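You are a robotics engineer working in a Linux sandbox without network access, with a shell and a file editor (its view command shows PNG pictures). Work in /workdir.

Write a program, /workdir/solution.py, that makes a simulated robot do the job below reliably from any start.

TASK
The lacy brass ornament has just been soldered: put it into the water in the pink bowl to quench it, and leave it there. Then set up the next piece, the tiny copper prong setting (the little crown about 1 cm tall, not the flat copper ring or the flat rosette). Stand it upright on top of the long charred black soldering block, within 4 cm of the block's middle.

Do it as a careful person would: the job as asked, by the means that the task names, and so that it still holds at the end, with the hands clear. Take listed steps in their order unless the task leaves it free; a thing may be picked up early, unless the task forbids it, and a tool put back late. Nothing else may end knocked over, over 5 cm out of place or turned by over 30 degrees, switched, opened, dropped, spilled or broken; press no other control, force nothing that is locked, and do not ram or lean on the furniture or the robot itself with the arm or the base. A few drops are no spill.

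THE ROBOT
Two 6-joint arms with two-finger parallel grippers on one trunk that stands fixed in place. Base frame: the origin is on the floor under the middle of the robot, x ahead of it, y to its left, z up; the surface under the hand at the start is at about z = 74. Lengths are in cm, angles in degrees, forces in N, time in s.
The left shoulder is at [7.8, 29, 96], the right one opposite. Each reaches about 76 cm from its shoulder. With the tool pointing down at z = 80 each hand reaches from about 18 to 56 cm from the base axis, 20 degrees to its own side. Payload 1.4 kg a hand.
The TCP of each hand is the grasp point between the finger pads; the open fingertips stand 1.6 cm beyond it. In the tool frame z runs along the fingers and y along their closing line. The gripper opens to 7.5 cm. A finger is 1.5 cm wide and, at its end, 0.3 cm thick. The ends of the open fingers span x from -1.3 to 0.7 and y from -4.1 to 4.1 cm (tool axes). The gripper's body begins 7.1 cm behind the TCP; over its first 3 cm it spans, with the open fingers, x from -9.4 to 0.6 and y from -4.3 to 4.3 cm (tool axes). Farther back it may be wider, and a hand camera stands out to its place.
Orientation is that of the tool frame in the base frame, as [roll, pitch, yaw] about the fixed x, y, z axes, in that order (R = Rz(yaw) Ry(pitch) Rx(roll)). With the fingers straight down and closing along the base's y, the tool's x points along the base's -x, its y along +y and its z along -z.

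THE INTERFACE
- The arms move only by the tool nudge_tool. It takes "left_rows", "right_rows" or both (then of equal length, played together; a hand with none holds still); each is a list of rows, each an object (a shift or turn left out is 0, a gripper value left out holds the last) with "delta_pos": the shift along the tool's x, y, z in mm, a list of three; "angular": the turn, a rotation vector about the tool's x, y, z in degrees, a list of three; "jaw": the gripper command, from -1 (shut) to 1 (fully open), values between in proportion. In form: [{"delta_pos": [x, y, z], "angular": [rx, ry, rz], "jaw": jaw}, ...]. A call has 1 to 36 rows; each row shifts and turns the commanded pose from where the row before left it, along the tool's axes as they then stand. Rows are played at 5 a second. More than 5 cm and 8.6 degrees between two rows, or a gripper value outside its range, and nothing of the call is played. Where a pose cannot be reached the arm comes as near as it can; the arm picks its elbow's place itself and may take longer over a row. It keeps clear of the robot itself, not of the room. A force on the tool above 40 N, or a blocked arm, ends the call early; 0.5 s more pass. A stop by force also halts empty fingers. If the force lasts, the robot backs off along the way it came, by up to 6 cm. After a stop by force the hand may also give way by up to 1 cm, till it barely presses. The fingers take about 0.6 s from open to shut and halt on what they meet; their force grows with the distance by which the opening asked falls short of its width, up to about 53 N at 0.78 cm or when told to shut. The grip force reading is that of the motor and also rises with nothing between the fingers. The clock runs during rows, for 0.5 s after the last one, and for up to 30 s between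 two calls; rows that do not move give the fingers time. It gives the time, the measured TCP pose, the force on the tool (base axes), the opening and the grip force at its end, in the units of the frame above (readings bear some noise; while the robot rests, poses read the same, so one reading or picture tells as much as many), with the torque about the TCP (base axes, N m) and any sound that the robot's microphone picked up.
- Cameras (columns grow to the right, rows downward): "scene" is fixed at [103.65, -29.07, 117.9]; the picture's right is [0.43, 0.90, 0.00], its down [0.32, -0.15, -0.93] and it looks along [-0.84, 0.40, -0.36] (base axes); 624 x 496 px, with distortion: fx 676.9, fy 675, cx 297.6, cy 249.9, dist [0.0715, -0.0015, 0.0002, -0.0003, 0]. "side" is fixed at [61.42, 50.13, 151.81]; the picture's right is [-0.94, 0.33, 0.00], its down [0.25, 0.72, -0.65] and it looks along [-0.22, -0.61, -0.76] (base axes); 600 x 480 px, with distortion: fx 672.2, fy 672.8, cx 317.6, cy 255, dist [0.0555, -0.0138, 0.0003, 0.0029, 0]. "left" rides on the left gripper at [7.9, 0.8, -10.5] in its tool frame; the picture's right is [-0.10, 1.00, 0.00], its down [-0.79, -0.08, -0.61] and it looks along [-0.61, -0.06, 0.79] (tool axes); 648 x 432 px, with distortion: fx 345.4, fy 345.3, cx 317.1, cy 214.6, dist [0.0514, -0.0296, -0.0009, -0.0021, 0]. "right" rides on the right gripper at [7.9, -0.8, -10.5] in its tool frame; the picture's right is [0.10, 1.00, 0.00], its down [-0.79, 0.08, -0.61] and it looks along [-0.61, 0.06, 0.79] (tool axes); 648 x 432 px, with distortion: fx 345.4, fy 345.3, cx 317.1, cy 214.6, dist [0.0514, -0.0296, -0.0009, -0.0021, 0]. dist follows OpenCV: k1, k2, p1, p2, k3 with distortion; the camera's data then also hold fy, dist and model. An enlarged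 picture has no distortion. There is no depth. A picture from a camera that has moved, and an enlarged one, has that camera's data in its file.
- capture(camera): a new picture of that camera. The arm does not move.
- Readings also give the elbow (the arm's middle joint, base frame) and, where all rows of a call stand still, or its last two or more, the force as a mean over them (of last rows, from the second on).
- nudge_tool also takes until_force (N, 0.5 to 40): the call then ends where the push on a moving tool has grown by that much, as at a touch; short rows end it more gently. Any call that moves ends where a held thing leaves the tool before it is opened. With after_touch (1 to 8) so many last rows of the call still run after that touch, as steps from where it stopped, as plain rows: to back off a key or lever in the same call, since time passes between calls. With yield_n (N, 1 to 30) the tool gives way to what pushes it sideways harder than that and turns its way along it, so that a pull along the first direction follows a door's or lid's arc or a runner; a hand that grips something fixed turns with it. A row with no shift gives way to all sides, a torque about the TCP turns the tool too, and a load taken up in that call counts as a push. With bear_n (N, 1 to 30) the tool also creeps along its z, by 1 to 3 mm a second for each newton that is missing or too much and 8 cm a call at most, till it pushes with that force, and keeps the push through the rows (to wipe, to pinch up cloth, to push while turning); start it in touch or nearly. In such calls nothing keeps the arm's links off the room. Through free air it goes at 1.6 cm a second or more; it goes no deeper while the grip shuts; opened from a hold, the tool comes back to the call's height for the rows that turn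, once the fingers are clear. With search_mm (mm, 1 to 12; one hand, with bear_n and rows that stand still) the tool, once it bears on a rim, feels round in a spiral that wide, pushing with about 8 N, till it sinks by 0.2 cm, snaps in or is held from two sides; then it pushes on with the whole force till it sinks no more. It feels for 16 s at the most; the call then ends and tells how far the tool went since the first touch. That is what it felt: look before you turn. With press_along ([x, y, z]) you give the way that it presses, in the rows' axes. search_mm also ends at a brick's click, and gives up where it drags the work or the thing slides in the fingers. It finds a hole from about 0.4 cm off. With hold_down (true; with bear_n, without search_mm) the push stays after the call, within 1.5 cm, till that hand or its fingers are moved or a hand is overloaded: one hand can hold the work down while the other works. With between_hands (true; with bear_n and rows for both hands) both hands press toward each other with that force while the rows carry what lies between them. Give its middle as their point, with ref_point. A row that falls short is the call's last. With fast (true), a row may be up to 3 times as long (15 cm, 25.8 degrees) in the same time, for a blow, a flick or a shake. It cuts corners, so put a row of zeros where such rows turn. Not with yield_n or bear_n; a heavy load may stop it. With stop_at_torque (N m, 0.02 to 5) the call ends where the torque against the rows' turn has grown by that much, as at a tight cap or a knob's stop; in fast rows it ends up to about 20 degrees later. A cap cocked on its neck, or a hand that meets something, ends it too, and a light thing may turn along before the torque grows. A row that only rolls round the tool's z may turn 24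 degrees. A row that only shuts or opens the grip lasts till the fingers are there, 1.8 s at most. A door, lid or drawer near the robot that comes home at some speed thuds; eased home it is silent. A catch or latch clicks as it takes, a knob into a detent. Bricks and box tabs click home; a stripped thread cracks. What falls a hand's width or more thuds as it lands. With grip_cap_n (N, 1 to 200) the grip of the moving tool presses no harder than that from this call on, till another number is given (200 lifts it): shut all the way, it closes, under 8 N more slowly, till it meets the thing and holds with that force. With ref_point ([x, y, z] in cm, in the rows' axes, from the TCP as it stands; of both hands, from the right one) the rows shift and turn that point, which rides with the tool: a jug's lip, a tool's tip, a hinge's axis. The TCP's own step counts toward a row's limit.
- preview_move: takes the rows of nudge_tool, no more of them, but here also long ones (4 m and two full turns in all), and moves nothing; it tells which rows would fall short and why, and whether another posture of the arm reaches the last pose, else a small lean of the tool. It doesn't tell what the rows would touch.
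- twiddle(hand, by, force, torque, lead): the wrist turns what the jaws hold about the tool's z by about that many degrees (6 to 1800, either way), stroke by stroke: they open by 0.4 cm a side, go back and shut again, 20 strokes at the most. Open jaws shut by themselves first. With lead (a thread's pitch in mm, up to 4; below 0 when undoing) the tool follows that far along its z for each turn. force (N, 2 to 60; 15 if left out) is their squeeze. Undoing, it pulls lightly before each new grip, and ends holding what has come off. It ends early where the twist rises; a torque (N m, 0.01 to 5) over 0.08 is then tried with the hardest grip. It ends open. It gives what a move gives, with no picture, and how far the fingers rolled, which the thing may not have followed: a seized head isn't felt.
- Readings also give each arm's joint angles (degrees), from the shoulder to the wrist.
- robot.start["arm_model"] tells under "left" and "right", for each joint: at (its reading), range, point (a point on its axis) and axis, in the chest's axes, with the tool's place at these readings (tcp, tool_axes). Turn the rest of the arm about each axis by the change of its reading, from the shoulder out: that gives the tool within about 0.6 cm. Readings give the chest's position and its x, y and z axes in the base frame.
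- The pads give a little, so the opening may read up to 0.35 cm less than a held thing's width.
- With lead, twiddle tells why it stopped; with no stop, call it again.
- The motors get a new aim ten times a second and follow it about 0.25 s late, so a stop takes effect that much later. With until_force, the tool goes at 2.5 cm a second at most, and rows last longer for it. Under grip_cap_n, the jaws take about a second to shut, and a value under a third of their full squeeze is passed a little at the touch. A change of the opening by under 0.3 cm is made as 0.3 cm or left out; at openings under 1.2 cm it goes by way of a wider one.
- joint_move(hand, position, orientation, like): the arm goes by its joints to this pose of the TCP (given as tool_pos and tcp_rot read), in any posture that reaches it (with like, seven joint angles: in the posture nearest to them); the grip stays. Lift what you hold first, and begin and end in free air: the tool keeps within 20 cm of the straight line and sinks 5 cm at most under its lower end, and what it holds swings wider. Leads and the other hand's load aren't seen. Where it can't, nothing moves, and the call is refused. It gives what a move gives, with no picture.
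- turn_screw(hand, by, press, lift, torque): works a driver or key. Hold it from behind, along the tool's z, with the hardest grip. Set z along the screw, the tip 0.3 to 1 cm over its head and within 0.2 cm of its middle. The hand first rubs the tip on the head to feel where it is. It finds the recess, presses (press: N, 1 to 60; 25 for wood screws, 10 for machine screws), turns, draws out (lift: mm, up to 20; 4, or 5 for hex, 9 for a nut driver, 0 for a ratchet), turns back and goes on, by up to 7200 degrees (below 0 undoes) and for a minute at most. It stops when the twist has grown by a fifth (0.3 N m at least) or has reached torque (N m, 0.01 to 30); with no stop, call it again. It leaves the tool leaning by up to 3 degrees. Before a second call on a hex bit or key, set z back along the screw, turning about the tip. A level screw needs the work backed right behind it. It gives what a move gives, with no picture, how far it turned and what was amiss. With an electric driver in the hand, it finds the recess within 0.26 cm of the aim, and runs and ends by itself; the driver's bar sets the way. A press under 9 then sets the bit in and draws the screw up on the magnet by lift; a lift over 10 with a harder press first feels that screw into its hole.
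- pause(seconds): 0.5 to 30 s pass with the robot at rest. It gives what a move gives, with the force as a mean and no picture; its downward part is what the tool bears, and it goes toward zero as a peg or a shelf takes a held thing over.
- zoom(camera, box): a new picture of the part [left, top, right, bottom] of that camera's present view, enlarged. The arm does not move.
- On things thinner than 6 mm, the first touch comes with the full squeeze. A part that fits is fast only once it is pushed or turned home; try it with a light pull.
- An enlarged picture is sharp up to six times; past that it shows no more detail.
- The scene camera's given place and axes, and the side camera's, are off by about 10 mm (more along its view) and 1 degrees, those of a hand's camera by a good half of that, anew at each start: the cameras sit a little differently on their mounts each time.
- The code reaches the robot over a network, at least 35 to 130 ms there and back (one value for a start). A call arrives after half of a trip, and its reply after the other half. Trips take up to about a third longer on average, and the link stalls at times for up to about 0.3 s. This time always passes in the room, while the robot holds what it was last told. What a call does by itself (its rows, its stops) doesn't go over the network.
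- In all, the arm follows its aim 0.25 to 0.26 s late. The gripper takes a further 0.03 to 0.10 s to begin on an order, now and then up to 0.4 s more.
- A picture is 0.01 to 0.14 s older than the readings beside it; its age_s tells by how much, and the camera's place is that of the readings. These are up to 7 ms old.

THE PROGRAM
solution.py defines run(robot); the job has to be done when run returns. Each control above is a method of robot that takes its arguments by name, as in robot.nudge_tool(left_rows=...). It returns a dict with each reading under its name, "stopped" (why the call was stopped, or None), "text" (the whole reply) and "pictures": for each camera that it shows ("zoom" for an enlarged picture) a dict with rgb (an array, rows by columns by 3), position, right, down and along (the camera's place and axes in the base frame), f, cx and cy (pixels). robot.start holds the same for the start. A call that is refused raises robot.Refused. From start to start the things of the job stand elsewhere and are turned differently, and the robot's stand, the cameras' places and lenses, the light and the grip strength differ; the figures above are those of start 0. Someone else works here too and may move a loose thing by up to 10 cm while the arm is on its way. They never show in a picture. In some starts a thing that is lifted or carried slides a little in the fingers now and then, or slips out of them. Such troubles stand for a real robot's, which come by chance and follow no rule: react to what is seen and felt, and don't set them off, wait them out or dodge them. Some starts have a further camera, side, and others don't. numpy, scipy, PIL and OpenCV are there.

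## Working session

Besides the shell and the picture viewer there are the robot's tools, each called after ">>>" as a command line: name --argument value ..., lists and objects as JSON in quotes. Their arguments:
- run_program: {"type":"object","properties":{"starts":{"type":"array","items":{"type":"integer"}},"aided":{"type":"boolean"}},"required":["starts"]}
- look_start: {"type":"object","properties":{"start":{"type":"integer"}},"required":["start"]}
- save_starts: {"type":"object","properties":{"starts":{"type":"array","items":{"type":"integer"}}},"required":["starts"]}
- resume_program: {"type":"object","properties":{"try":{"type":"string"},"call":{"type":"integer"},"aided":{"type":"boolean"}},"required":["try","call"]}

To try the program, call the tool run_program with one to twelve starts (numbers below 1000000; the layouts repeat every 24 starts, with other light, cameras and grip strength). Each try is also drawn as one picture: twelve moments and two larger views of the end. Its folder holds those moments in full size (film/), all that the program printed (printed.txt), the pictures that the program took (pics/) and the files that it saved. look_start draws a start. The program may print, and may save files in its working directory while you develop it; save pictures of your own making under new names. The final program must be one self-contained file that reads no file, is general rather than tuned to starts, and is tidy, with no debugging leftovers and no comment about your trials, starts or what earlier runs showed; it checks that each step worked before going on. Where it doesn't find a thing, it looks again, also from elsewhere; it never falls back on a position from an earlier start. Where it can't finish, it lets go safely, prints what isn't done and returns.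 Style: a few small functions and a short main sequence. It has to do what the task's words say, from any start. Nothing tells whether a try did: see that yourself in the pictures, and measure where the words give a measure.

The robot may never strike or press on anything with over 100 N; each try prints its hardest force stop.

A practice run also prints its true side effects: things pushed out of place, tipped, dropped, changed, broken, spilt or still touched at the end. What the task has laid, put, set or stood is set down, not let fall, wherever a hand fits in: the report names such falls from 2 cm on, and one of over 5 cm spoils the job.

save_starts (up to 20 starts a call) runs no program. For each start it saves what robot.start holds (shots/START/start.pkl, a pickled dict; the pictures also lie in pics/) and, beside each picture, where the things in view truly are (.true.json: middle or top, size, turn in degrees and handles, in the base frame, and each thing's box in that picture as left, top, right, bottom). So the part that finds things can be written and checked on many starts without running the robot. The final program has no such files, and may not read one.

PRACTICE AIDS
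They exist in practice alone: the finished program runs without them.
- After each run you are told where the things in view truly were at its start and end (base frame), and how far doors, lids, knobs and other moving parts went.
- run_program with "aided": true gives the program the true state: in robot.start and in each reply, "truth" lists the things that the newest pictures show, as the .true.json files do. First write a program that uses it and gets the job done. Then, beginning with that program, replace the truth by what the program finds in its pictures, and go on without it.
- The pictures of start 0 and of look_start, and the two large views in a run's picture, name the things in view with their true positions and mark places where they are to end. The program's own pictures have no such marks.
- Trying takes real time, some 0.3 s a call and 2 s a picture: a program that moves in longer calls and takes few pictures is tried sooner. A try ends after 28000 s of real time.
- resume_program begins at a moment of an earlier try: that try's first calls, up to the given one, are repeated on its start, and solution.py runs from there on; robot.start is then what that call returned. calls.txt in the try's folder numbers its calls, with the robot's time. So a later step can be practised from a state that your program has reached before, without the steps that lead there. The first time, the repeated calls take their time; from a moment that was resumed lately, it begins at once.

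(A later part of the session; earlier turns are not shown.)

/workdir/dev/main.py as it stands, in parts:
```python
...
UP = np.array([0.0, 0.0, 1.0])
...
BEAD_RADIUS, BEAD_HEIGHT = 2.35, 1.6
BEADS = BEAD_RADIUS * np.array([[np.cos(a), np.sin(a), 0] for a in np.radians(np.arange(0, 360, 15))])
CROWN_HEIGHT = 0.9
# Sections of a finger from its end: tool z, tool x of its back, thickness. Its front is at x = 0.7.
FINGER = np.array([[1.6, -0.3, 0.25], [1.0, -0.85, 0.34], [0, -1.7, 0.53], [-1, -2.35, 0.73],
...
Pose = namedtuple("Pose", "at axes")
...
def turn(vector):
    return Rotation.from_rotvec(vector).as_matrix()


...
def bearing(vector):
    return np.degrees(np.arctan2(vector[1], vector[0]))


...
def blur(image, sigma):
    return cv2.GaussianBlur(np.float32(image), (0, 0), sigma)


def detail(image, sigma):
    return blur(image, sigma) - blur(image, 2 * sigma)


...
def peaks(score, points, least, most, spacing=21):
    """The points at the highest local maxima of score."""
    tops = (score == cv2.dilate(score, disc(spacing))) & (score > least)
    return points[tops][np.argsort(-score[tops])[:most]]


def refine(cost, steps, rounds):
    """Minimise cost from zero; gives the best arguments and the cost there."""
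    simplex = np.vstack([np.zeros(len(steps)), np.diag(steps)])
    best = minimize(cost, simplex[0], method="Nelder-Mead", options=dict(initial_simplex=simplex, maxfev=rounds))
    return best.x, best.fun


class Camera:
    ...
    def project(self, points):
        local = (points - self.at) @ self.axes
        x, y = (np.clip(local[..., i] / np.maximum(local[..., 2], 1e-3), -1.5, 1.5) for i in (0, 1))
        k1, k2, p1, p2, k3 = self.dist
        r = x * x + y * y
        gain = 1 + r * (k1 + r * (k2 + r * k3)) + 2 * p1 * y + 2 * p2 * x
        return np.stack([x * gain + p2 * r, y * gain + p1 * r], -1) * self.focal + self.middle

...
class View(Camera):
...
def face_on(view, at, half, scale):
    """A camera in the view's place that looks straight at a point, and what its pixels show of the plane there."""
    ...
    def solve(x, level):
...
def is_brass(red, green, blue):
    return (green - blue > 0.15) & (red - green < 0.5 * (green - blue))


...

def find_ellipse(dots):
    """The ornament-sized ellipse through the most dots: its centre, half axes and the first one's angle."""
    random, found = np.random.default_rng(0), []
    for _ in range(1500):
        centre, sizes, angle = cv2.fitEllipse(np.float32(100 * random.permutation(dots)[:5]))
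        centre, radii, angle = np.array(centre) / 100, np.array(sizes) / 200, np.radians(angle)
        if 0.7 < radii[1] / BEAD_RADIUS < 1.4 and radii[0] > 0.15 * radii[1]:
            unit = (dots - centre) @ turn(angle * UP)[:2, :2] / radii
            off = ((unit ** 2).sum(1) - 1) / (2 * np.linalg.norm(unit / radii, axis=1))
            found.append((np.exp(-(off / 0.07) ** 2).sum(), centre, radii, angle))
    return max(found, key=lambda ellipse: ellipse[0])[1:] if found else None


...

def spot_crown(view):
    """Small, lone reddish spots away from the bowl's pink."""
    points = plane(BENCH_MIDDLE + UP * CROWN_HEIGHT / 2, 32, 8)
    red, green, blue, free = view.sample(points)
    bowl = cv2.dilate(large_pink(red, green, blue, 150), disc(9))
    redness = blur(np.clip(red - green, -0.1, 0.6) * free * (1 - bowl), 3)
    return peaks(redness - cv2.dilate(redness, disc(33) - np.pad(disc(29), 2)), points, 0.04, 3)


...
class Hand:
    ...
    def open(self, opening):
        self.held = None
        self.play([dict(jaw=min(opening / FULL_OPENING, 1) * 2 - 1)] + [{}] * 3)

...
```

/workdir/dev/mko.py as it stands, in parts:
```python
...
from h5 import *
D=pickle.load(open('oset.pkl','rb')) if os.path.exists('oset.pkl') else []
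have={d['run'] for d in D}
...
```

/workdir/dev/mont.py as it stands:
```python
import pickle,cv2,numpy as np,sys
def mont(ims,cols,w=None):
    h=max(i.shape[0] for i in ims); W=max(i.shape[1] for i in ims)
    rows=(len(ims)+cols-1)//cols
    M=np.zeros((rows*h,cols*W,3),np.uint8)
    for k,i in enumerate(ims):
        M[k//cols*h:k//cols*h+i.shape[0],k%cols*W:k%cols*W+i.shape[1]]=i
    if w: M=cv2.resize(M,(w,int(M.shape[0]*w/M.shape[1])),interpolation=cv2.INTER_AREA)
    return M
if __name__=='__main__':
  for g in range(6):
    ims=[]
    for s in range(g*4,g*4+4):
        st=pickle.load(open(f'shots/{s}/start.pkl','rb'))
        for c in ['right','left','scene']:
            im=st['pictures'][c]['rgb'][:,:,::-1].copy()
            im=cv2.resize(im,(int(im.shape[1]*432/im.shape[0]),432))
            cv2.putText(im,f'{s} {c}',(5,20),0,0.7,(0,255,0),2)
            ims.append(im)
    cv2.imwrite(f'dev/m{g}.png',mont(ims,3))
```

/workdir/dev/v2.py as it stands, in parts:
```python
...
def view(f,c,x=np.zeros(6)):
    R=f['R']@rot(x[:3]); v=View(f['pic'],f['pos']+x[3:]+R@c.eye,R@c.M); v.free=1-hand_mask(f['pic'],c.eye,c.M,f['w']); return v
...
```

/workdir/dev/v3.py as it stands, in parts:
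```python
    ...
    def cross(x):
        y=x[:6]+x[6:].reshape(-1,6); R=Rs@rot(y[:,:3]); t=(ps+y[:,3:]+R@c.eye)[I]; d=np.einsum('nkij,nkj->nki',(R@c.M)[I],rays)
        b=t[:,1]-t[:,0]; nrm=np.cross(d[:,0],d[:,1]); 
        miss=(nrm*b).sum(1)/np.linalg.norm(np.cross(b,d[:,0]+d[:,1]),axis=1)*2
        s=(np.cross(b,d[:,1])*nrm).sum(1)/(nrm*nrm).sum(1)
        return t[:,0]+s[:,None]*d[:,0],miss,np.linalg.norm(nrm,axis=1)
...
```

View /workdir/dev/a.png

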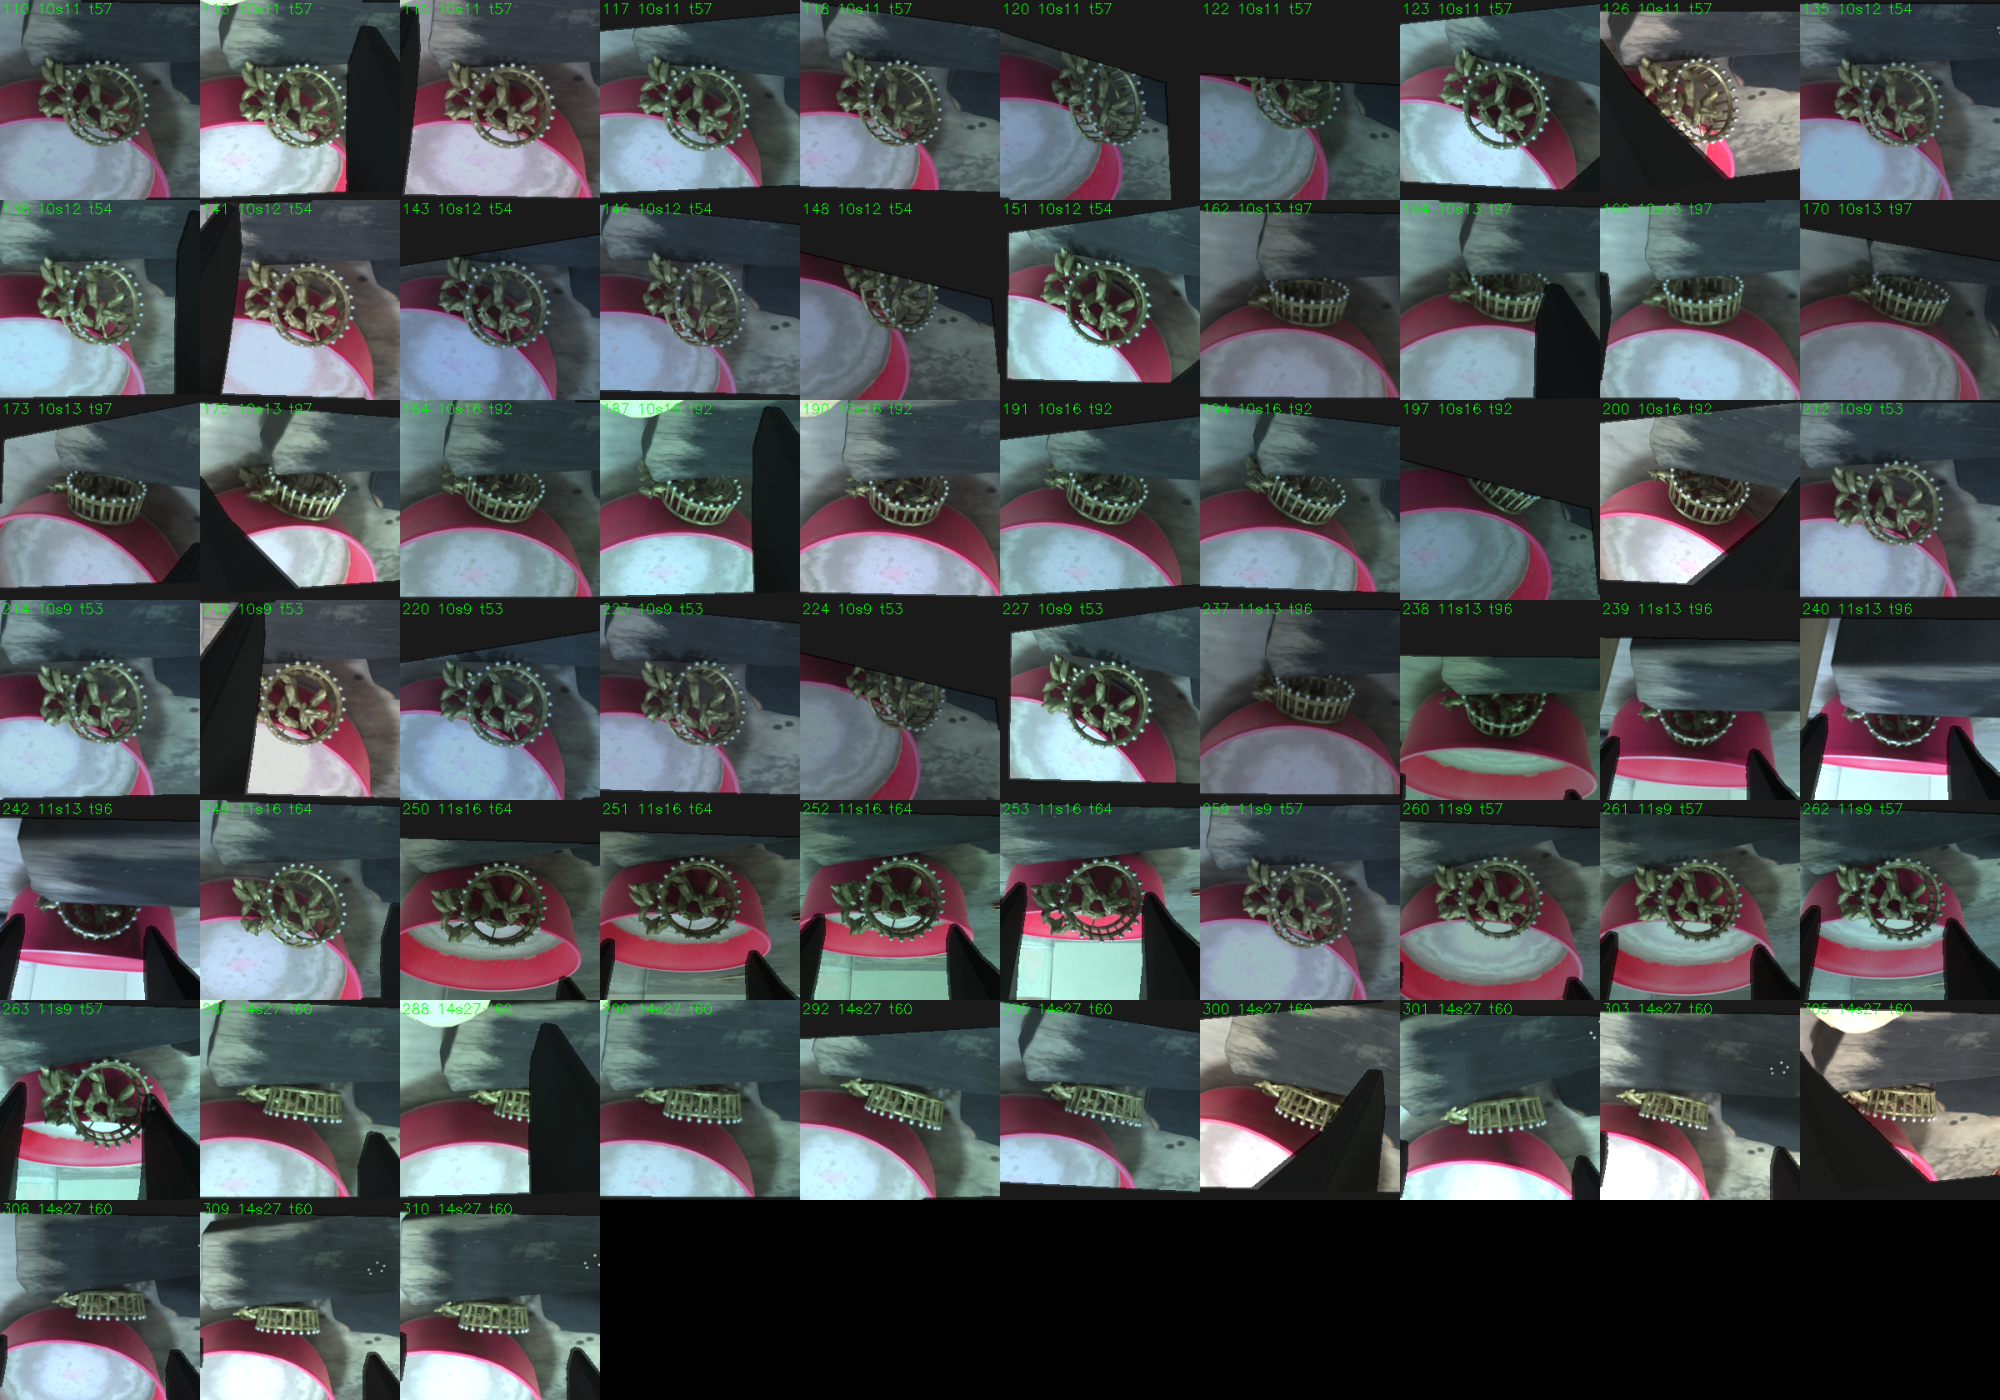

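```bash
cd /workdir/dev; cp main.py main_v2.py; python3 - <<'E'
s=open('main.py').read()
a=s.index('def find_ellipse'); b=s.index('def spot_crown')
new='''def hits(beads, dots, tolerance):
    """How many of the dots have one of the beads on them."""
    return np.exp(-((beads[..., None, :] - dots) ** 2).sum(-1).min(-2) / tolerance ** 2).sum(-1)


def find_ring(dots):
    """The ring of beads, as seen from afar, that hits the most dots: its centre, scale and two mirrored attitudes."""
    ring = np.c_[BEADS[:, :2], np.ones(len(BEADS))]
    triples = np.array([t for t in itertools.permutations(range(len(dots)), 3) if t[0] < t[2]])
    maps = np.linalg.solve(ring[[-4, 0, 4]], dots[triples])
    misfit = abs(np.log(np.linalg.norm(maps[:, :2], 2, (1, 2)))) > 0.35
    best = maps[np.argmax(hits(np.float32(ring @ maps), np.float32(dots), 0.1) * ~misfit)]
    turns, (scale, short), _ = np.linalg.svd(best[:2])
    depth = np.sqrt(1 - (short / scale) ** 2) * turns[:, 1]
    return best[2], scale, [np.c_[x, y, np.cross(x, y)] for x, y in (np.c_[best[:2] / scale, d] for d in (depth, -depth))]


def fit_ornament(view, guess):
    """The ornament's pose from its ring of silver beads: at its cage's centre, x toward its leaves."""
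    eye, points = face_on(view, guess.at, 6, 20)
    red, green, blue, free = view.sample(points)
    silver, brass = detail(1.5 * blue - 0.8 * green, 1.5) * free, is_brass(red, green, blue) * free
    dots = peaks(silver * (blur(brass, 6) > 0.1), points, 0.04, 32, 5)
    if len(dots) < 8:
        return None
    middle, scale, attitudes = find_ring((dots - guess.at) @ eye.axes[:, :2])
    centre, dots = view.at + (guess.at + eye.axes[:, :2] @ middle - view.at) / scale, eye.project(dots)

    def settle(axes):
        x = np.zeros(6)
        for tolerance in (4, 1.5):
            step, cost = refine(lambda d: -hits(eye.project(centre + (x + d)[:3] + BEADS @ (axes @ turn((x + d)[3:])).T), dots, tolerance),
                         [0.1] * 3 + [0.05] * 3, 500)
            x = x + step
        return -cost, centre + x[:3], axes @ turn(x[3:])

    def read(axes):
        return map_coordinates(silver, eye.project(centre + BEADS @ axes.T)[:, ::-1].T, order=1)

    def cage(normal):
        corners = np.vstack([centre + 1.1 * BEADS @ axes.T - depth * normal for depth in (0, BEAD_HEIGHT)])
        return cv2.fillConvexPoly(np.zeros_like(brass), cv2.convexHull(np.int32(eye.project(corners))), 1)

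    fits = [settle(eye.axes @ axes) for axes in attitudes]
    count, centre, axes = max(fits, key=lambda fit: fit[0])
    contrast = np.sort(read(axes) - read(axes @ turn(np.pi / len(BEADS) * UP)))[-10:]
    print('   beads', np.array([f[0] for f in fits]), contrast.mean().round(2))  # DBG
    if count < 6:
        return None
    normal = max(axes[:, 2], -axes[:, 2], key=lambda normal: (cage(normal) * (brass - 0.4)).sum())
    rays = points[brass > cage(normal)] - view.at
    centre = centre - BEAD_HEIGHT / 2 * normal
    leaves = view.at - centre + rays * ((centre - view.at) @ normal / (rays @ normal))[:, None]
    across = np.cross(normal, leaves[np.linalg.norm(leaves, axis=1) < 4.5].sum(0) + 1e-6)
    across /= np.linalg.norm(across)
    return Pose(centre, np.c_[np.cross(across, normal), across, normal])


'''
open('main.py','w').write(s[:a]+new+s[b:])
E
cat > oev.py <<'E'
import pickle,sys,io,contextlib,time,re
import main
from main import *
np.set_printoptions(precision=2,suppress=True,linewidth=200)
D=pickle.load(open('oset.pkl','rb'))
class V:
    def __init__(s,d): s.at,s.axes,s.c=d['at'],d['axes'],d['col'].astype(np.float32)
    def sample(s,p): return s.c[...,0],s.c[...,1],s.c[...,2],np.uint8(s.c[...,3])
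mode=sys.argv[1]; neg=[]; t0=time.time(); n=0
for i,d in enumerate(D):
    k='neg' if not d['pos'] else 'tilt' if d['t'].get('tilt',0)>15 else 'flat'
    if k!=mode or (k=='flat' and i%2): continue
    o=io.StringIO(); n+=1
    with contextlib.redirect_stdout(o): P=fit_ornament(V(d),Pose(d['guess'],np.eye(3)))
    o=re.sub(' +',' ',o.getvalue().strip())[6:]
    if k=='neg': neg.append(o) ; P and print('FALSE',i,o)
    elif k=='flat':
        r=d['res']
        print(i,o,'NONE' if not P else (f"n{P.axes[2,2]:.2f} "+(f"d{P.at-r[:3]} {(round(bearing(P.axes[:,1])-90-r[6])+180)%360-180:.0f}" if r is not None else f"T{P.at-d['t']['centre']}")),end=' |\n' if n%2==0 else ' | ')
    else: print(i,d['run'][1:3]+'s'+d['run'][9:],o,'NONE' if not P else f"T{P.at-d['t']['centre']} n{P.axes[:,2]} leaf{P.axes[:,0]}")
if neg: print(sorted([x for x in neg if x],key=lambda x:-float(x.split()[-1]))[:15])
print((time.time()-t0)/n)
E
python3 oev.py tilt; python3 oev.py neg
```

```text
110 10s11 [10.7 20.41] 0.51 T[0.21 0.37 0.07] n[-0.82  0.18  0.55] leaf[-0.29 -0.95 -0.11]
113 10s11 [18.87 11.52] 0.51 T[0.29 0.14 0.02] n[-0.81  0.19  0.56] leaf[-0.3  -0.95 -0.11]
115 10s11 [13.91 17.46] 0.5 T[ 0.24  0.34 -0.01] n[-0.82  0.17  0.55] leaf[-0.28 -0.95 -0.12]
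117 10s11 [12.17 22.04] 0.54 T[ 0.54  0.26 -0.02] n[-0.82  0.18  0.54] leaf[-0.29 -0.95 -0.12]
118 10s11 [19.69 10.52] 0.53 T[0.36 0.44 0.  ] n[-0.82  0.19  0.55] leaf[-0.3  -0.95 -0.11]
120 10s11 [ 8.65 18.81] 0.49 T[ 0.66  0.56 -0.24] n[-0.82  0.2   0.54] leaf[-0.25 -0.97 -0.03]
122 10s11 [12.13 8.02] 0.42 T[ 0.55  0.78 -0.37] n[-0.81  0.18  0.55] leaf[ 0.02 -0.94  0.34]
123 10s11 [15.89 13.68] 0.57 T[0.23 0.37 0.29] n[-0.82  0.16  0.55] leaf[-0.27 -0.95 -0.13]
126 10s11 [ 8.03 17.31] 0.48 T[ 0.1   0.33 -0.13] n[-0.81  0.18  0.55] leaf[-0.37 -0.89 -0.25]
135 10s12 [21.1 11.45] 0.47 T[ 0.11  1.19 -0.2 ] n[-0.73  0.34  0.6 ] leaf[-0.4  -0.92  0.03]
138 10s12 [10.51 20.16] 0.47 T[ 0.04  1.08 -0.01] n[-0.73  0.36  0.59] leaf[-0.42 -0.91  0.03]
141 10s12 [18.74 15.74] 0.47 T[-0.04  1.32 -0.17] n[-0.73  0.33  0.59] leaf[-0.4  -0.92  0.01]
143 10s12 [8.38 6.93] 0.43 T[-0.16  1.23  0.88] n[-0.37 -0.35  0.86] leaf[ 0.02 -0.93 -0.37]
146 10s12 [20.27 6.43] 0.47 T[ 0.37  0.72 -0.2 ] n[-0.74  0.35  0.58] leaf[-0.4  -0.92  0.05]
148 10s12 [ 7.21 13.01] 0.42 T[ 0.54  0.42 -0.44] n[-0.74  0.36  0.57] leaf[-0.15 -0.91  0.38]
151 10s12 [16.65 14.48] 0.54 T[ 0.02  1.36 -0.11] n[-0.74  0.33  0.59] leaf[-0.39 -0.92  0.02]
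162 10s13 [15.75 10.15] 0.58 T[-0.21  0.68 -0.03] n[-0.99 -0.05 -0.12] leaf[ 0.05 -1.   -0.03]
164 10s13 [ 7.88 11.36] 0.58 T[-0.19  0.52  0.09] n[-0.99 -0.05 -0.12] leaf[ 0.07 -0.98 -0.17]
166 10s13 [14.95 9.49] 0.53 T[-0.32  0.59  0.04] n[-0.99 -0.05 -0.12] leaf[ 0.05 -1.   -0.01]
170 10s13 [15.93 9.59] 0.58 T[0.01 0.7  0.03] n[-0.99 -0.05 -0.12] leaf[ 0.06 -0.99 -0.1 ]
173 10s13 [16.05 9.67] 0.59 T[-0.29  0.6   0.19] n[-0.99 -0.05 -0.12] leaf[ 0.04 -0.99  0.09]
175 10s13 [10.48 15.03] 0.6 T[-0.27  0.57  0.09] n[-0.99 -0.05 -0.12] leaf[ 0.08 -0.95 -0.31]
184 10s16 [12.95 10.2 ] 0.6 T[0.41 0.94 0.1 ] n[-0.99  0.14 -0.03] leaf[-0.14 -0.99  0.06]
187 10s16 [12.47 9.86] 0.6 T[0.41 0.85 0.21] n[-0.99  0.14 -0.04] leaf[-0.13 -0.99 -0.06]
190 10s16 [ 9.06 12.77] 0.6 T[0.38 1.22 0.13] n[-0.99  0.12 -0.04] leaf[-0.13 -0.98  0.14]
191 10s16 [ 9.18 13.31] 0.62 T[0.71 0.55 0.63] n[-0.99  0.16 -0.05] leaf[-0.17 -0.97  0.15]
194 10s16 [12.66 10.23] 0.62 T[0.69 0.59 0.01] n[-0.99  0.15 -0.05] leaf[-0.14 -0.99 -0.09]
197 10s16 [5.85 5.81] 0.19 NONE
200 10s16 [12.86 8.56] 0.65 T[0.45 1.39 0.41] n[-0.99  0.13 -0.03] leaf[-0.14 -0.97  0.19]
212 10s9 [20.63 12.22] 0.48 T[ 0.19  0.69 -0.18] n[-0.74  0.3   0.6 ] leaf[-0.29 -0.95  0.12]
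214 10s9 [11.39 18.68] 0.46 T[-0.    0.69 -0.02] n[-0.73  0.3   0.61] leaf[-0.3  -0.95  0.11]
218 10s9 [16.54 15.3 ] 0.43 T[ 0.32  0.84 -0.41] n[-0.72  0.27  0.64] leaf[-0.49 -0.85 -0.2 ]
220 10s9 [11.43 15.35] 0.48 T[ 0.59  0.25 -0.12] n[-0.74  0.3   0.61] leaf[-0.29 -0.95  0.12]
223 10s9 [19.1 8.61] 0.47 T[ 0.42  0.45 -0.28] n[-0.74  0.31  0.6 ] leaf[-0.29 -0.95  0.13]
224 10s9 [11.71 8.51] 0.34 T[ 0.66  0.35 -0.64] n[-0.74  0.32  0.59] leaf[-0.07 -0.91  0.4 ]
227 10s9 [15.57 16.92] 0.54 T[ 0.41  0.74 -0.22] n[-0.74  0.29  0.61] leaf[-0.28 -0.95  0.11]
237 11s13 [15.88 9.23] 0.55 T[-0.23  0.68  0.15] n[-0.99  0.06 -0.1 ] leaf[-0.06 -1.   -0.03]
238 11s13 [11.5 6.33] 0.4 T[ 0.11  0.77 -0.09] n[-0.99  0.06 -0.11] leaf[ 0.01 -0.85 -0.53]
239 11s13 [10.25 8.19] 0.34 T[ 0.05  0.65 -0.24] n[-1.    0.05 -0.05] leaf[-0.06 -0.98  0.17]
240 11s13 [5.97 6.03] 0.14 T[-2.12  0.16  1.71] n[-0.13  0.02 -0.99] leaf[-0.41 -0.91  0.03]
242 11s13 [5.53 6.52] 0.19 T[ 3.51  0.74 -0.77] n[0.71 0.22 0.66] leaf[ 0.08 -0.97  0.23]
249 11s16 [10.93 22.25] 0.5 T[ 0.22  0.87 -0.08] n[-0.86  0.26  0.44] leaf[-0.19 -0.96  0.2 ]
250 11s16 [15.97 15.97] 0.6 T[0.18 1.01 0.4 ] n[-0.84  0.32  0.43] leaf[-0.44 -0.88 -0.2 ]
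251 11s16 [13.21 13.21] 0.52 T[0.26 0.93 0.36] n[-0.94  0.02  0.33] leaf[-0.3  -0.5  -0.82]
252 11s16 [12.75 12.75] 0.55 T[0.36 0.91 0.17] n[-0.85  0.29  0.45] leaf[-0.48 -0.77 -0.42]
253 11s16 [10.91 10.91] 0.53 T[0.37 0.93 0.2 ] n[-0.84  0.33  0.43] leaf[-0.29 -0.94  0.17]
259 11s9 [10.4 20.5] 0.44 T[ 0.24  0.69 -0.08] n[-0.78  0.31  0.54] leaf[-0.4  -0.91 -0.05]
260 11s9 [16.01 16.01] 0.44 T[ 0.16  0.59 -0.16] n[-0.76  0.34  0.55] leaf[-0.42 -0.91 -0.03]
261 11s9 [12.34 12.34] 0.43 T[0.15 0.6  0.04] n[-0.91  0.04  0.42] leaf[-0.17 -0.95 -0.28]
262 11s9 [7.95 8.46] 0.45 T[ 0.14  0.36 -0.07] n[-0.67  0.45  0.59] leaf[-0.55 -0.83  0.01]
263 11s9 [9.75 9.75] 0.51 T[ 0.24  0.61 -0.19] n[-0.76  0.32  0.56] leaf[-0.43 -0.9  -0.07]
285 14s27 [10.02 10.46] 0.4 T[-1.92  1.12  2.66] n[ 0.78 -0.03  0.63] leaf[-0.02 -1.   -0.02]
288 14s27 [7.28 8. ] 0.18 T[ 6.72  2.54 -9.55] n[ 0.55 -0.48  0.68] leaf[ 0.82  0.45 -0.34]
290 14s27 [12.33 8.72] 0.43 T[-0.72  2.03  0.53] n[ 0.86 -0.    0.51] leaf[ 0.07 -0.99 -0.13]
292 14s27 [ 8.8 10.63] 0.41 T[0.   1.57 0.68] n[ 0.86 -0.01  0.51] leaf[-0.03 -1.    0.02]
295 14s27 [8.77 8.84] 0.36 T[-1.72 -0.17  3.17] n[ 0.8  -0.04  0.6 ] leaf[ 0.09 -0.98 -0.18]
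300 14s27 [8.45 6.89] 0.44 T[-1.72  2.27  1.37] n[0.9  0.07 0.43] leaf[ 0.16 -0.97 -0.16]
301 14s27 [7.38 5.82] 0.34 T[-0.86  1.42  0.66] n[ 0.93 -0.03  0.36] leaf[-0.13 -0.96  0.26]
303 14s27 [8.58 8.58] 0.31 T[-0.36  1.29  0.42] n[ 0.88 -0.    0.47] leaf[-0.08 -0.99  0.15]
305 14s27 [10.06 12.05] 0.37 T[-0.53  0.86  0.33] n[ 0.86 -0.01  0.51] leaf[ 0.23 -0.89 -0.39]
308 14s27 [9.98 9.01] 0.34 T[-0.29  1.42  0.6 ] n[ 0.85 -0.01  0.53] leaf[-0.11 -0.98  0.15]
309 14s27 [8.83 9.21] 0.31 T[-2.47  1.75  3.67] n[0.75 0.02 0.66] leaf[-0.27 -0.91  0.32]
310 14s27 [10.93 7.77] 0.36 T[-0.19  1.48  0.66] n[ 0.82 -0.01  0.57] leaf[-0.12 -0.98  0.16]
0.433670407249814
FALSE 6 [6.59 5.96] 0.03
FALSE 8 [7.46 6.08] 0.01
FALSE 9 [7.16 7.57] 0.02
FALSE 11 [7.74 6.4 ] 0.04
FALSE 18 [6.59 6.93] 0.07
FALSE 20 [9.08 8.23] 0.01
FALSE 24 [6.59 6.41] 0.01
FALSE 27 [8.11 9.17] 0.01
FALSE 28 [6.83 6.51] 0.07
FALSE 39 [6.64 5.3 ] 0.07
FALSE 41 [6.06 4.79] 0.04
FALSE 111 [ 9.38 10.05] 0.01
FALSE 114 [7.29 7.55] 0.02
FALSE 116 [9.77 8.85] 0.0
FALSE 119 [10.2 10.2] 0.0
FALSE 121 [6.61 6.83] 0.02
FALSE 124 [6.56 5.69] 0.04
FALSE 125 [6.27 6.49] 0.04
FALSE 136 [5.49 6.51] 0.03
FALSE 139 [6.77 6.98] 0.04
FALSE 153 [8.29 7.64] 0.03
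FALSE 154 [7.49 7.11] 0.01
FALSE 155 [7.53 8.77] 0.04
FALSE 161 [7.04 7.96] 0.0
FALSE 163 [7.16 7.24] 0.03
FALSE 165 [7.57 6.98] 0.02
FALSE 167 [7.89 8.23] 0.02
FALSE 171 [8.41 8.66] 0.02
FALSE 174 [6.25 6.79] 0.06
FALSE 176 [7.67 7.97] 0.01
FALSE 183 [5.87 6.45] 0.04
FALSE 185 [6.7 7.67] 0.01
FALSE 186 [7.46 7.53] 0.02
FALSE 188 [5.85 6.33] 0.04
FALSE 195 [6.51 7.35] 0.04
FALSE 196 [10.02 7.67] 0.01
FALSE 199 [5.23 6.19] 0.02
FALSE 201 [6.9 6.65] 0.05
FALSE 202 [7.38 7.98] 0.0
FALSE 203 [6.65 6.51] 0.03
FALSE 205 [8.41 8.23] 0.01
FALSE 213 [9. 9.52] 0.02
FALSE 215 [6.77 6.09] 0.04
FALSE 217 [12.69 12.36] 0.01
FALSE 228 [7.06 6.81] 0.03
FALSE 230 [5.91 6.75] 0.04
FALSE 241 [7.45 6.48] 0.02
FALSE 284 [6.18 5.96] 0.05
FALSE 286 [9.1 8.37] 0.01
FALSE 287 [5.99 6.08] 0.03
FALSE 289 [7.38 6.57] 0.04
FALSE 296 [ 7.26 10.16] 0.04
FALSE 297 [7.06 7.09] 0.01
FALSE 299 [6.64 6.64] 0.01
FALSE 304 [6.3 6.31] 0.03
FALSE 306 [8.95 8.63] 0.01
['[4.62 4.25] 0.11', '[5.16 4.77] 0.08', '[6.59 6.93] 0.07', '[6.83 6.51] 0.07', '[6.64 5.3 ] 0.07', '[4.88 4.88] 0.07', '[5.41 5.78] 0.06', '[6.25 6.79] 0.06', '[4.1 4.3] 0.06', '[6.9 6.65] 0.05', '[6.18 5.96] 0.05', '[7.74 6.4 ] 0.04', '[6.06 4.79] 0.04', '[6.56 5.69] 0.04', '[6.27 6.49] 0.04']
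0.25383327688489643
```

```bash
cd /workdir/dev; python3 - <<'E'
s=open('main.py').read()
a=s.index('def hits'); b=s.index('    normal = max(axes[:, 2], -axes[:, 2], key=lambda normal')
new='''def find_rings(dots, weights):
    """The rings of beads, as seen from afar, that hit the most dots: centre, scale and attitude of each."""
    ring = np.c_[BEADS[:, :2], np.ones(len(BEADS))]
    triples = [triple for triple in itertools.permutations(range(len(dots)), 3) if triple[0] < triple[2]]
    maps = np.linalg.solve(ring[[-4, 0, 4]], dots[np.array(triples)])
    maps = maps[abs(np.log(np.linalg.norm(maps[:, :2], 2, (1, 2)))) < 0.35]
    nearest = abs((ring @ maps @ [1, 1j])[..., None] - dots @ [1, 1j]).min(1)
    for best in maps[np.argsort(-np.exp(-(nearest / 0.07) ** 2) @ weights)[:5]]:
        turns, (scale, short), _ = np.linalg.svd(best[:2])
        for sign in (-1, 1):
            x, y = np.c_[best[:2], sign * np.sqrt(scale ** 2 - short ** 2) * turns[:, 1]] / scale
            yield best[2], scale, np.c_[x, y, np.cross(x, y)]


def fit_ornament(view, guess):
    """The ornament's pose from its ring of silver beads: at its cage's centre, x toward its leaves."""
    eye, points = face_on(view, guess.at, 6, 20)
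    red, green, blue, free = view.sample(points)
    silver, brass = detail(1.5 * blue - 0.8 * green, 1.5) * free, is_brass(red, green, blue) * free
    dots = peaks(silver * (blur(brass, 6) > 0.1), points, 0.04, 32, 5)

    def read(points):
        return map_coordinates(silver, eye.project(points)[:, ::-1].T, order=1)

    def settle(middle, scale, attitude):
        def pose(x):
            return view.at + (guess.at + eye.axes[:, :2] @ middle - view.at) / scale + x[:3], eye.axes @ attitude @ turn(x[3:])

        def contrast(at, axes):
            return np.subtract(*read(at + BEADS_AND_GAPS @ axes.T).reshape(2, -1))

        x, cost = refine(lambda x: -contrast(*pose(x)).mean(), [0.1] * 3 + [0.05] * 3, 500)
        return cost, np.sort(contrast(*pose(x)))[-10:].mean(), *pose(x)

    def cage(normal):
        corners = np.vstack([centre + 1.1 * BEADS @ axes.T - depth * normal for depth in (0, BEAD_HEIGHT)])
        return cv2.fillConvexPoly(np.zeros_like(brass), cv2.convexHull(np.int32(eye.project(corners))), 1)

    fits = [settle(*ring) for ring in find_rings((dots - guess.at) @ eye.axes[:, :2], read(dots))] if len(dots) > 7 else []
    _, clearness, centre, axes = min(fits, key=lambda fit: fit[0], default=(0, 0, None, None))
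    print('   beads', np.array([-f[0] for f in fits])[::3], round(clearness, 2))  # DBG
    if clearness < 0.25:
        return None
'''
s=s[:a]+new+s[b:]
s=s.replace("CROWN_HEIGHT = 0.9\n","BEADS_AND_GAPS = np.vstack([BEADS, BEADS @ Rotation.from_euler('z', 7.5, degrees=True).as_matrix()])\nCROWN_HEIGHT = 0.9\n")
open('main.py','w').write(s)
E
python3 oev.py tilt | sed -E 's/\[[0-9. -]+\] ([0-9.]+) (T|N)/\1 \2/' | awk 'NR>24' & python3 oev.py neg > n.txt; wait; cat n.txt
```

```text
190 10s16 0.62 T[0.43 1.22 0.03] n[-0.99  0.13 -0.04] leaf[-0.13 -0.98  0.15]
191 10s16 0.64 T[0.74 0.55 0.53] n[-0.99  0.16 -0.04] leaf[-0.16 -0.97  0.16]
194 10s16 0.63 T[0.61 0.54 0.12] n[-0.99  0.15 -0.04] leaf[-0.14 -0.99 -0.09]
197 10s16 0.29 T[1.71 0.17 0.58] n[-0.95  0.09 -0.31] leaf[-0.08  0.86  0.5 ]
200 10s16 0.68 T[0.54 1.38 0.31] n[-0.99  0.13 -0.04] leaf[-0.13 -0.97  0.18]
212 10s9 0.47 T[ 0.26  0.7  -0.27] n[-0.74  0.3   0.6 ] leaf[-0.29 -0.95  0.12]
214 10s9 0.46 T[ 0.15  0.74 -0.19] n[-0.75  0.29  0.59] leaf[-0.29 -0.95  0.1 ]
218 10s9 0.44 T[ 0.41  0.83 -0.48] n[-0.74  0.26  0.62] leaf[-0.45 -0.87 -0.17]
220 10s9 0.48 T[ 0.67  0.25 -0.24] n[-0.74  0.28  0.62] leaf[-0.28 -0.95  0.11]
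223 10s9 0.47 T[ 0.43  0.45 -0.29] n[-0.75  0.31  0.59] leaf[-0.29 -0.95  0.13]
224 10s9 0.35 T[ 0.63  0.31 -0.57] n[-0.75  0.33  0.58] leaf[-0.08 -0.91  0.41]
227 10s9 0.54 T[ 0.54  0.69 -0.35] n[-0.77  0.27  0.58] leaf[-0.27 -0.96  0.1 ]
237 11s13 0.55 T[-0.19  0.69  0.07] n[-0.99  0.06 -0.1 ] leaf[-0.06 -1.   -0.03]
238 11s13 0.44 T[ 0.31  0.81 -0.16] n[-0.99  0.04 -0.16] leaf[ 0.06 -0.82 -0.57]
239 11s13 0.35 T[ 0.09  0.63 -0.17] n[-0.99  0.05 -0.09] leaf[-0.06 -0.99  0.14]
240 11s13 0.19 NONE
242 11s13 0.29 T[0.19 0.47 0.49] n[0.5  0.25 0.83] leaf[ 0.29  0.85 -0.43]
249 11s16 0.5 T[ 0.36  0.92 -0.29] n[-0.86  0.26  0.44] leaf[-0.19 -0.96  0.2 ]
250 11s16 0.59 T[0.27 1.12 0.34] n[-0.89  0.01  0.45] leaf[-0.45  0.03 -0.89]
251 11s16 0.55 T[0.46 0.91 0.19] n[-0.9   0.02  0.43] leaf[-0.34 -0.65 -0.68]
252 11s16 0.54 T[0.29 0.88 0.26] n[-0.85  0.34  0.41] leaf[-0.47 -0.84 -0.28]
253 11s16 0.51 T[0.07 0.87 0.3 ] n[-0.8   0.41  0.45] leaf[-0.36 -0.91  0.19]
259 11s9 0.44 T[ 0.29  0.7  -0.15] n[-0.79  0.3   0.53] leaf[-0.4  -0.92 -0.07]
260 11s9 0.43 T[ 0.26  0.67 -0.2 ] n[-0.85  0.08  0.53] leaf[-0.22 -0.95 -0.21]
261 11s9 0.44 T[ 0.33  0.58 -0.13] n[-0.87  0.02  0.48] leaf[-0.17 -0.95 -0.26]
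262 11s9 0.42 T[ 0.41  0.45 -0.32] n[-0.71  0.25  0.66] leaf[-0.39 -0.92 -0.07]
263 11s9 0.44 T[ 1.76 -0.03 -1.12] n[-0.83  0.43  0.36] leaf[-0.46 -0.89  0.02]
285 14s27 0.46 T[-1.14  1.2   1.79] n[ 0.82 -0.01  0.58] leaf[-0.02 -1.    0.01]
288 14s27 0.31 T[-2.8   0.42  3.91] n[ 0.79 -0.09  0.61] leaf[ 0.03 -0.98 -0.19]
290 14s27 0.45 T[-1.55  1.8   2.01] n[ 0.78 -0.    0.63] leaf[-0.13 -0.98  0.15]
292 14s27 0.46 T[-0.88  1.32  2.2 ] n[ 0.82 -0.01  0.58] leaf[-0.08 -0.99  0.09]
295 14s27 0.44 T[-0.6   0.43  1.71] n[ 0.84 -0.03  0.55] leaf[ 0.08 -0.98 -0.16]
300 14s27 0.57 T[-2.82  2.9   3.53] n[0.76 0.01 0.65] leaf[-0.44 -0.73  0.52]
301 14s27 0.41 T[-0.19  1.33  0.66] n[0.8  0.   0.59] leaf[-0.24 -0.92  0.32]
303 14s27 0.37 T[-0.02  1.31  0.07] n[0.86 0.01 0.51] leaf[ 0.08 -0.99 -0.12]
305 14s27 0.38 T[-0.52  0.87  0.32] n[ 0.86 -0.    0.52] leaf[ 0.27 -0.85 -0.45]
308 14s27 0.42 T[-0.06  1.45  0.5 ] n[ 0.81 -0.01  0.58] leaf[-0.04 -1.    0.04]
309 14s27 0.35 T[-0.91  1.54  0.92] n[0.93 0.05 0.38] leaf[ 0.06 -1.   -0.01]
310 14s27 0.34 T[-1.94  1.48  2.96] n[ 0.75 -0.02  0.66] leaf[-0.26 -0.93  0.26]
0.3842279873197041
['[0.01 0.02 0.03 0.03] 0.15', '[0.03 0.01 0.04 0.02] 0.13', '[0. 0. 0.05 0.01] 0.13', '[0.02 0.01 0.03 0.04] 0.12', '[0.01 0.01 0.04 0.02] 0.11', '[0.01 0.03 0.03 0.01] 0.1', '[0.02 0.03 0.02 0.03] 0.1', '[0.01 0.01 0.02 0.02] 0.1', '[0.02 0.02 0.02 0.03] 0.1', '[0.02 0. 0.01 0.02] 0.09', '[0.02 0.01 0.01 0.01] 0.09', '[0.01 0.01 0.02 0.02] 0.09', '[0.03 0.03 0. 0.02] 0.09', '[0.02 0.01 0.02 0.02] 0.09', '[0.03 0.02 0.01 0.02] 0.09']
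0.1827986708709172
```

```bash
cd /workdir/dev; cat > osil.py <<'E'
import pickle,sys
from main import *
from mont import mont
D=pickle.load(open('oset.pkl','rb')); ims=[]
for i in (285,292,301,310,309,239,242,251,263):
    c=D[i]['col'].astype(np.float32); red,green,blue,free=c.transpose(2,0,1)
    silver=detail(1.5 * blue - 0.8 * green, 1.5) * free; brass=is_brass(red, green, blue) * free
    a=np.uint8(np.clip(np.exp(c[...,2::-1])*80,0,255)); b=cv2.applyColorMap(np.uint8(np.clip(silver/0.6+0.3,0,1)*255),cv2.COLORMAP_TURBO)
    e=cv2.applyColorMap(np.uint8(np.clip((green-blue)/0.6+0.3,0,1)*255),cv2.COLORMAP_TURBO); e[brass==0]//=2
    ims.append(np.hstack([x[50:200,30:210] for x in (a,b,e)]))
cv2.imwrite('a.png',cv2.resize(mont(ims,2),None,fx=1.8,fy=1.8))
E
python3 osil.py
```

```text
(no output)
```

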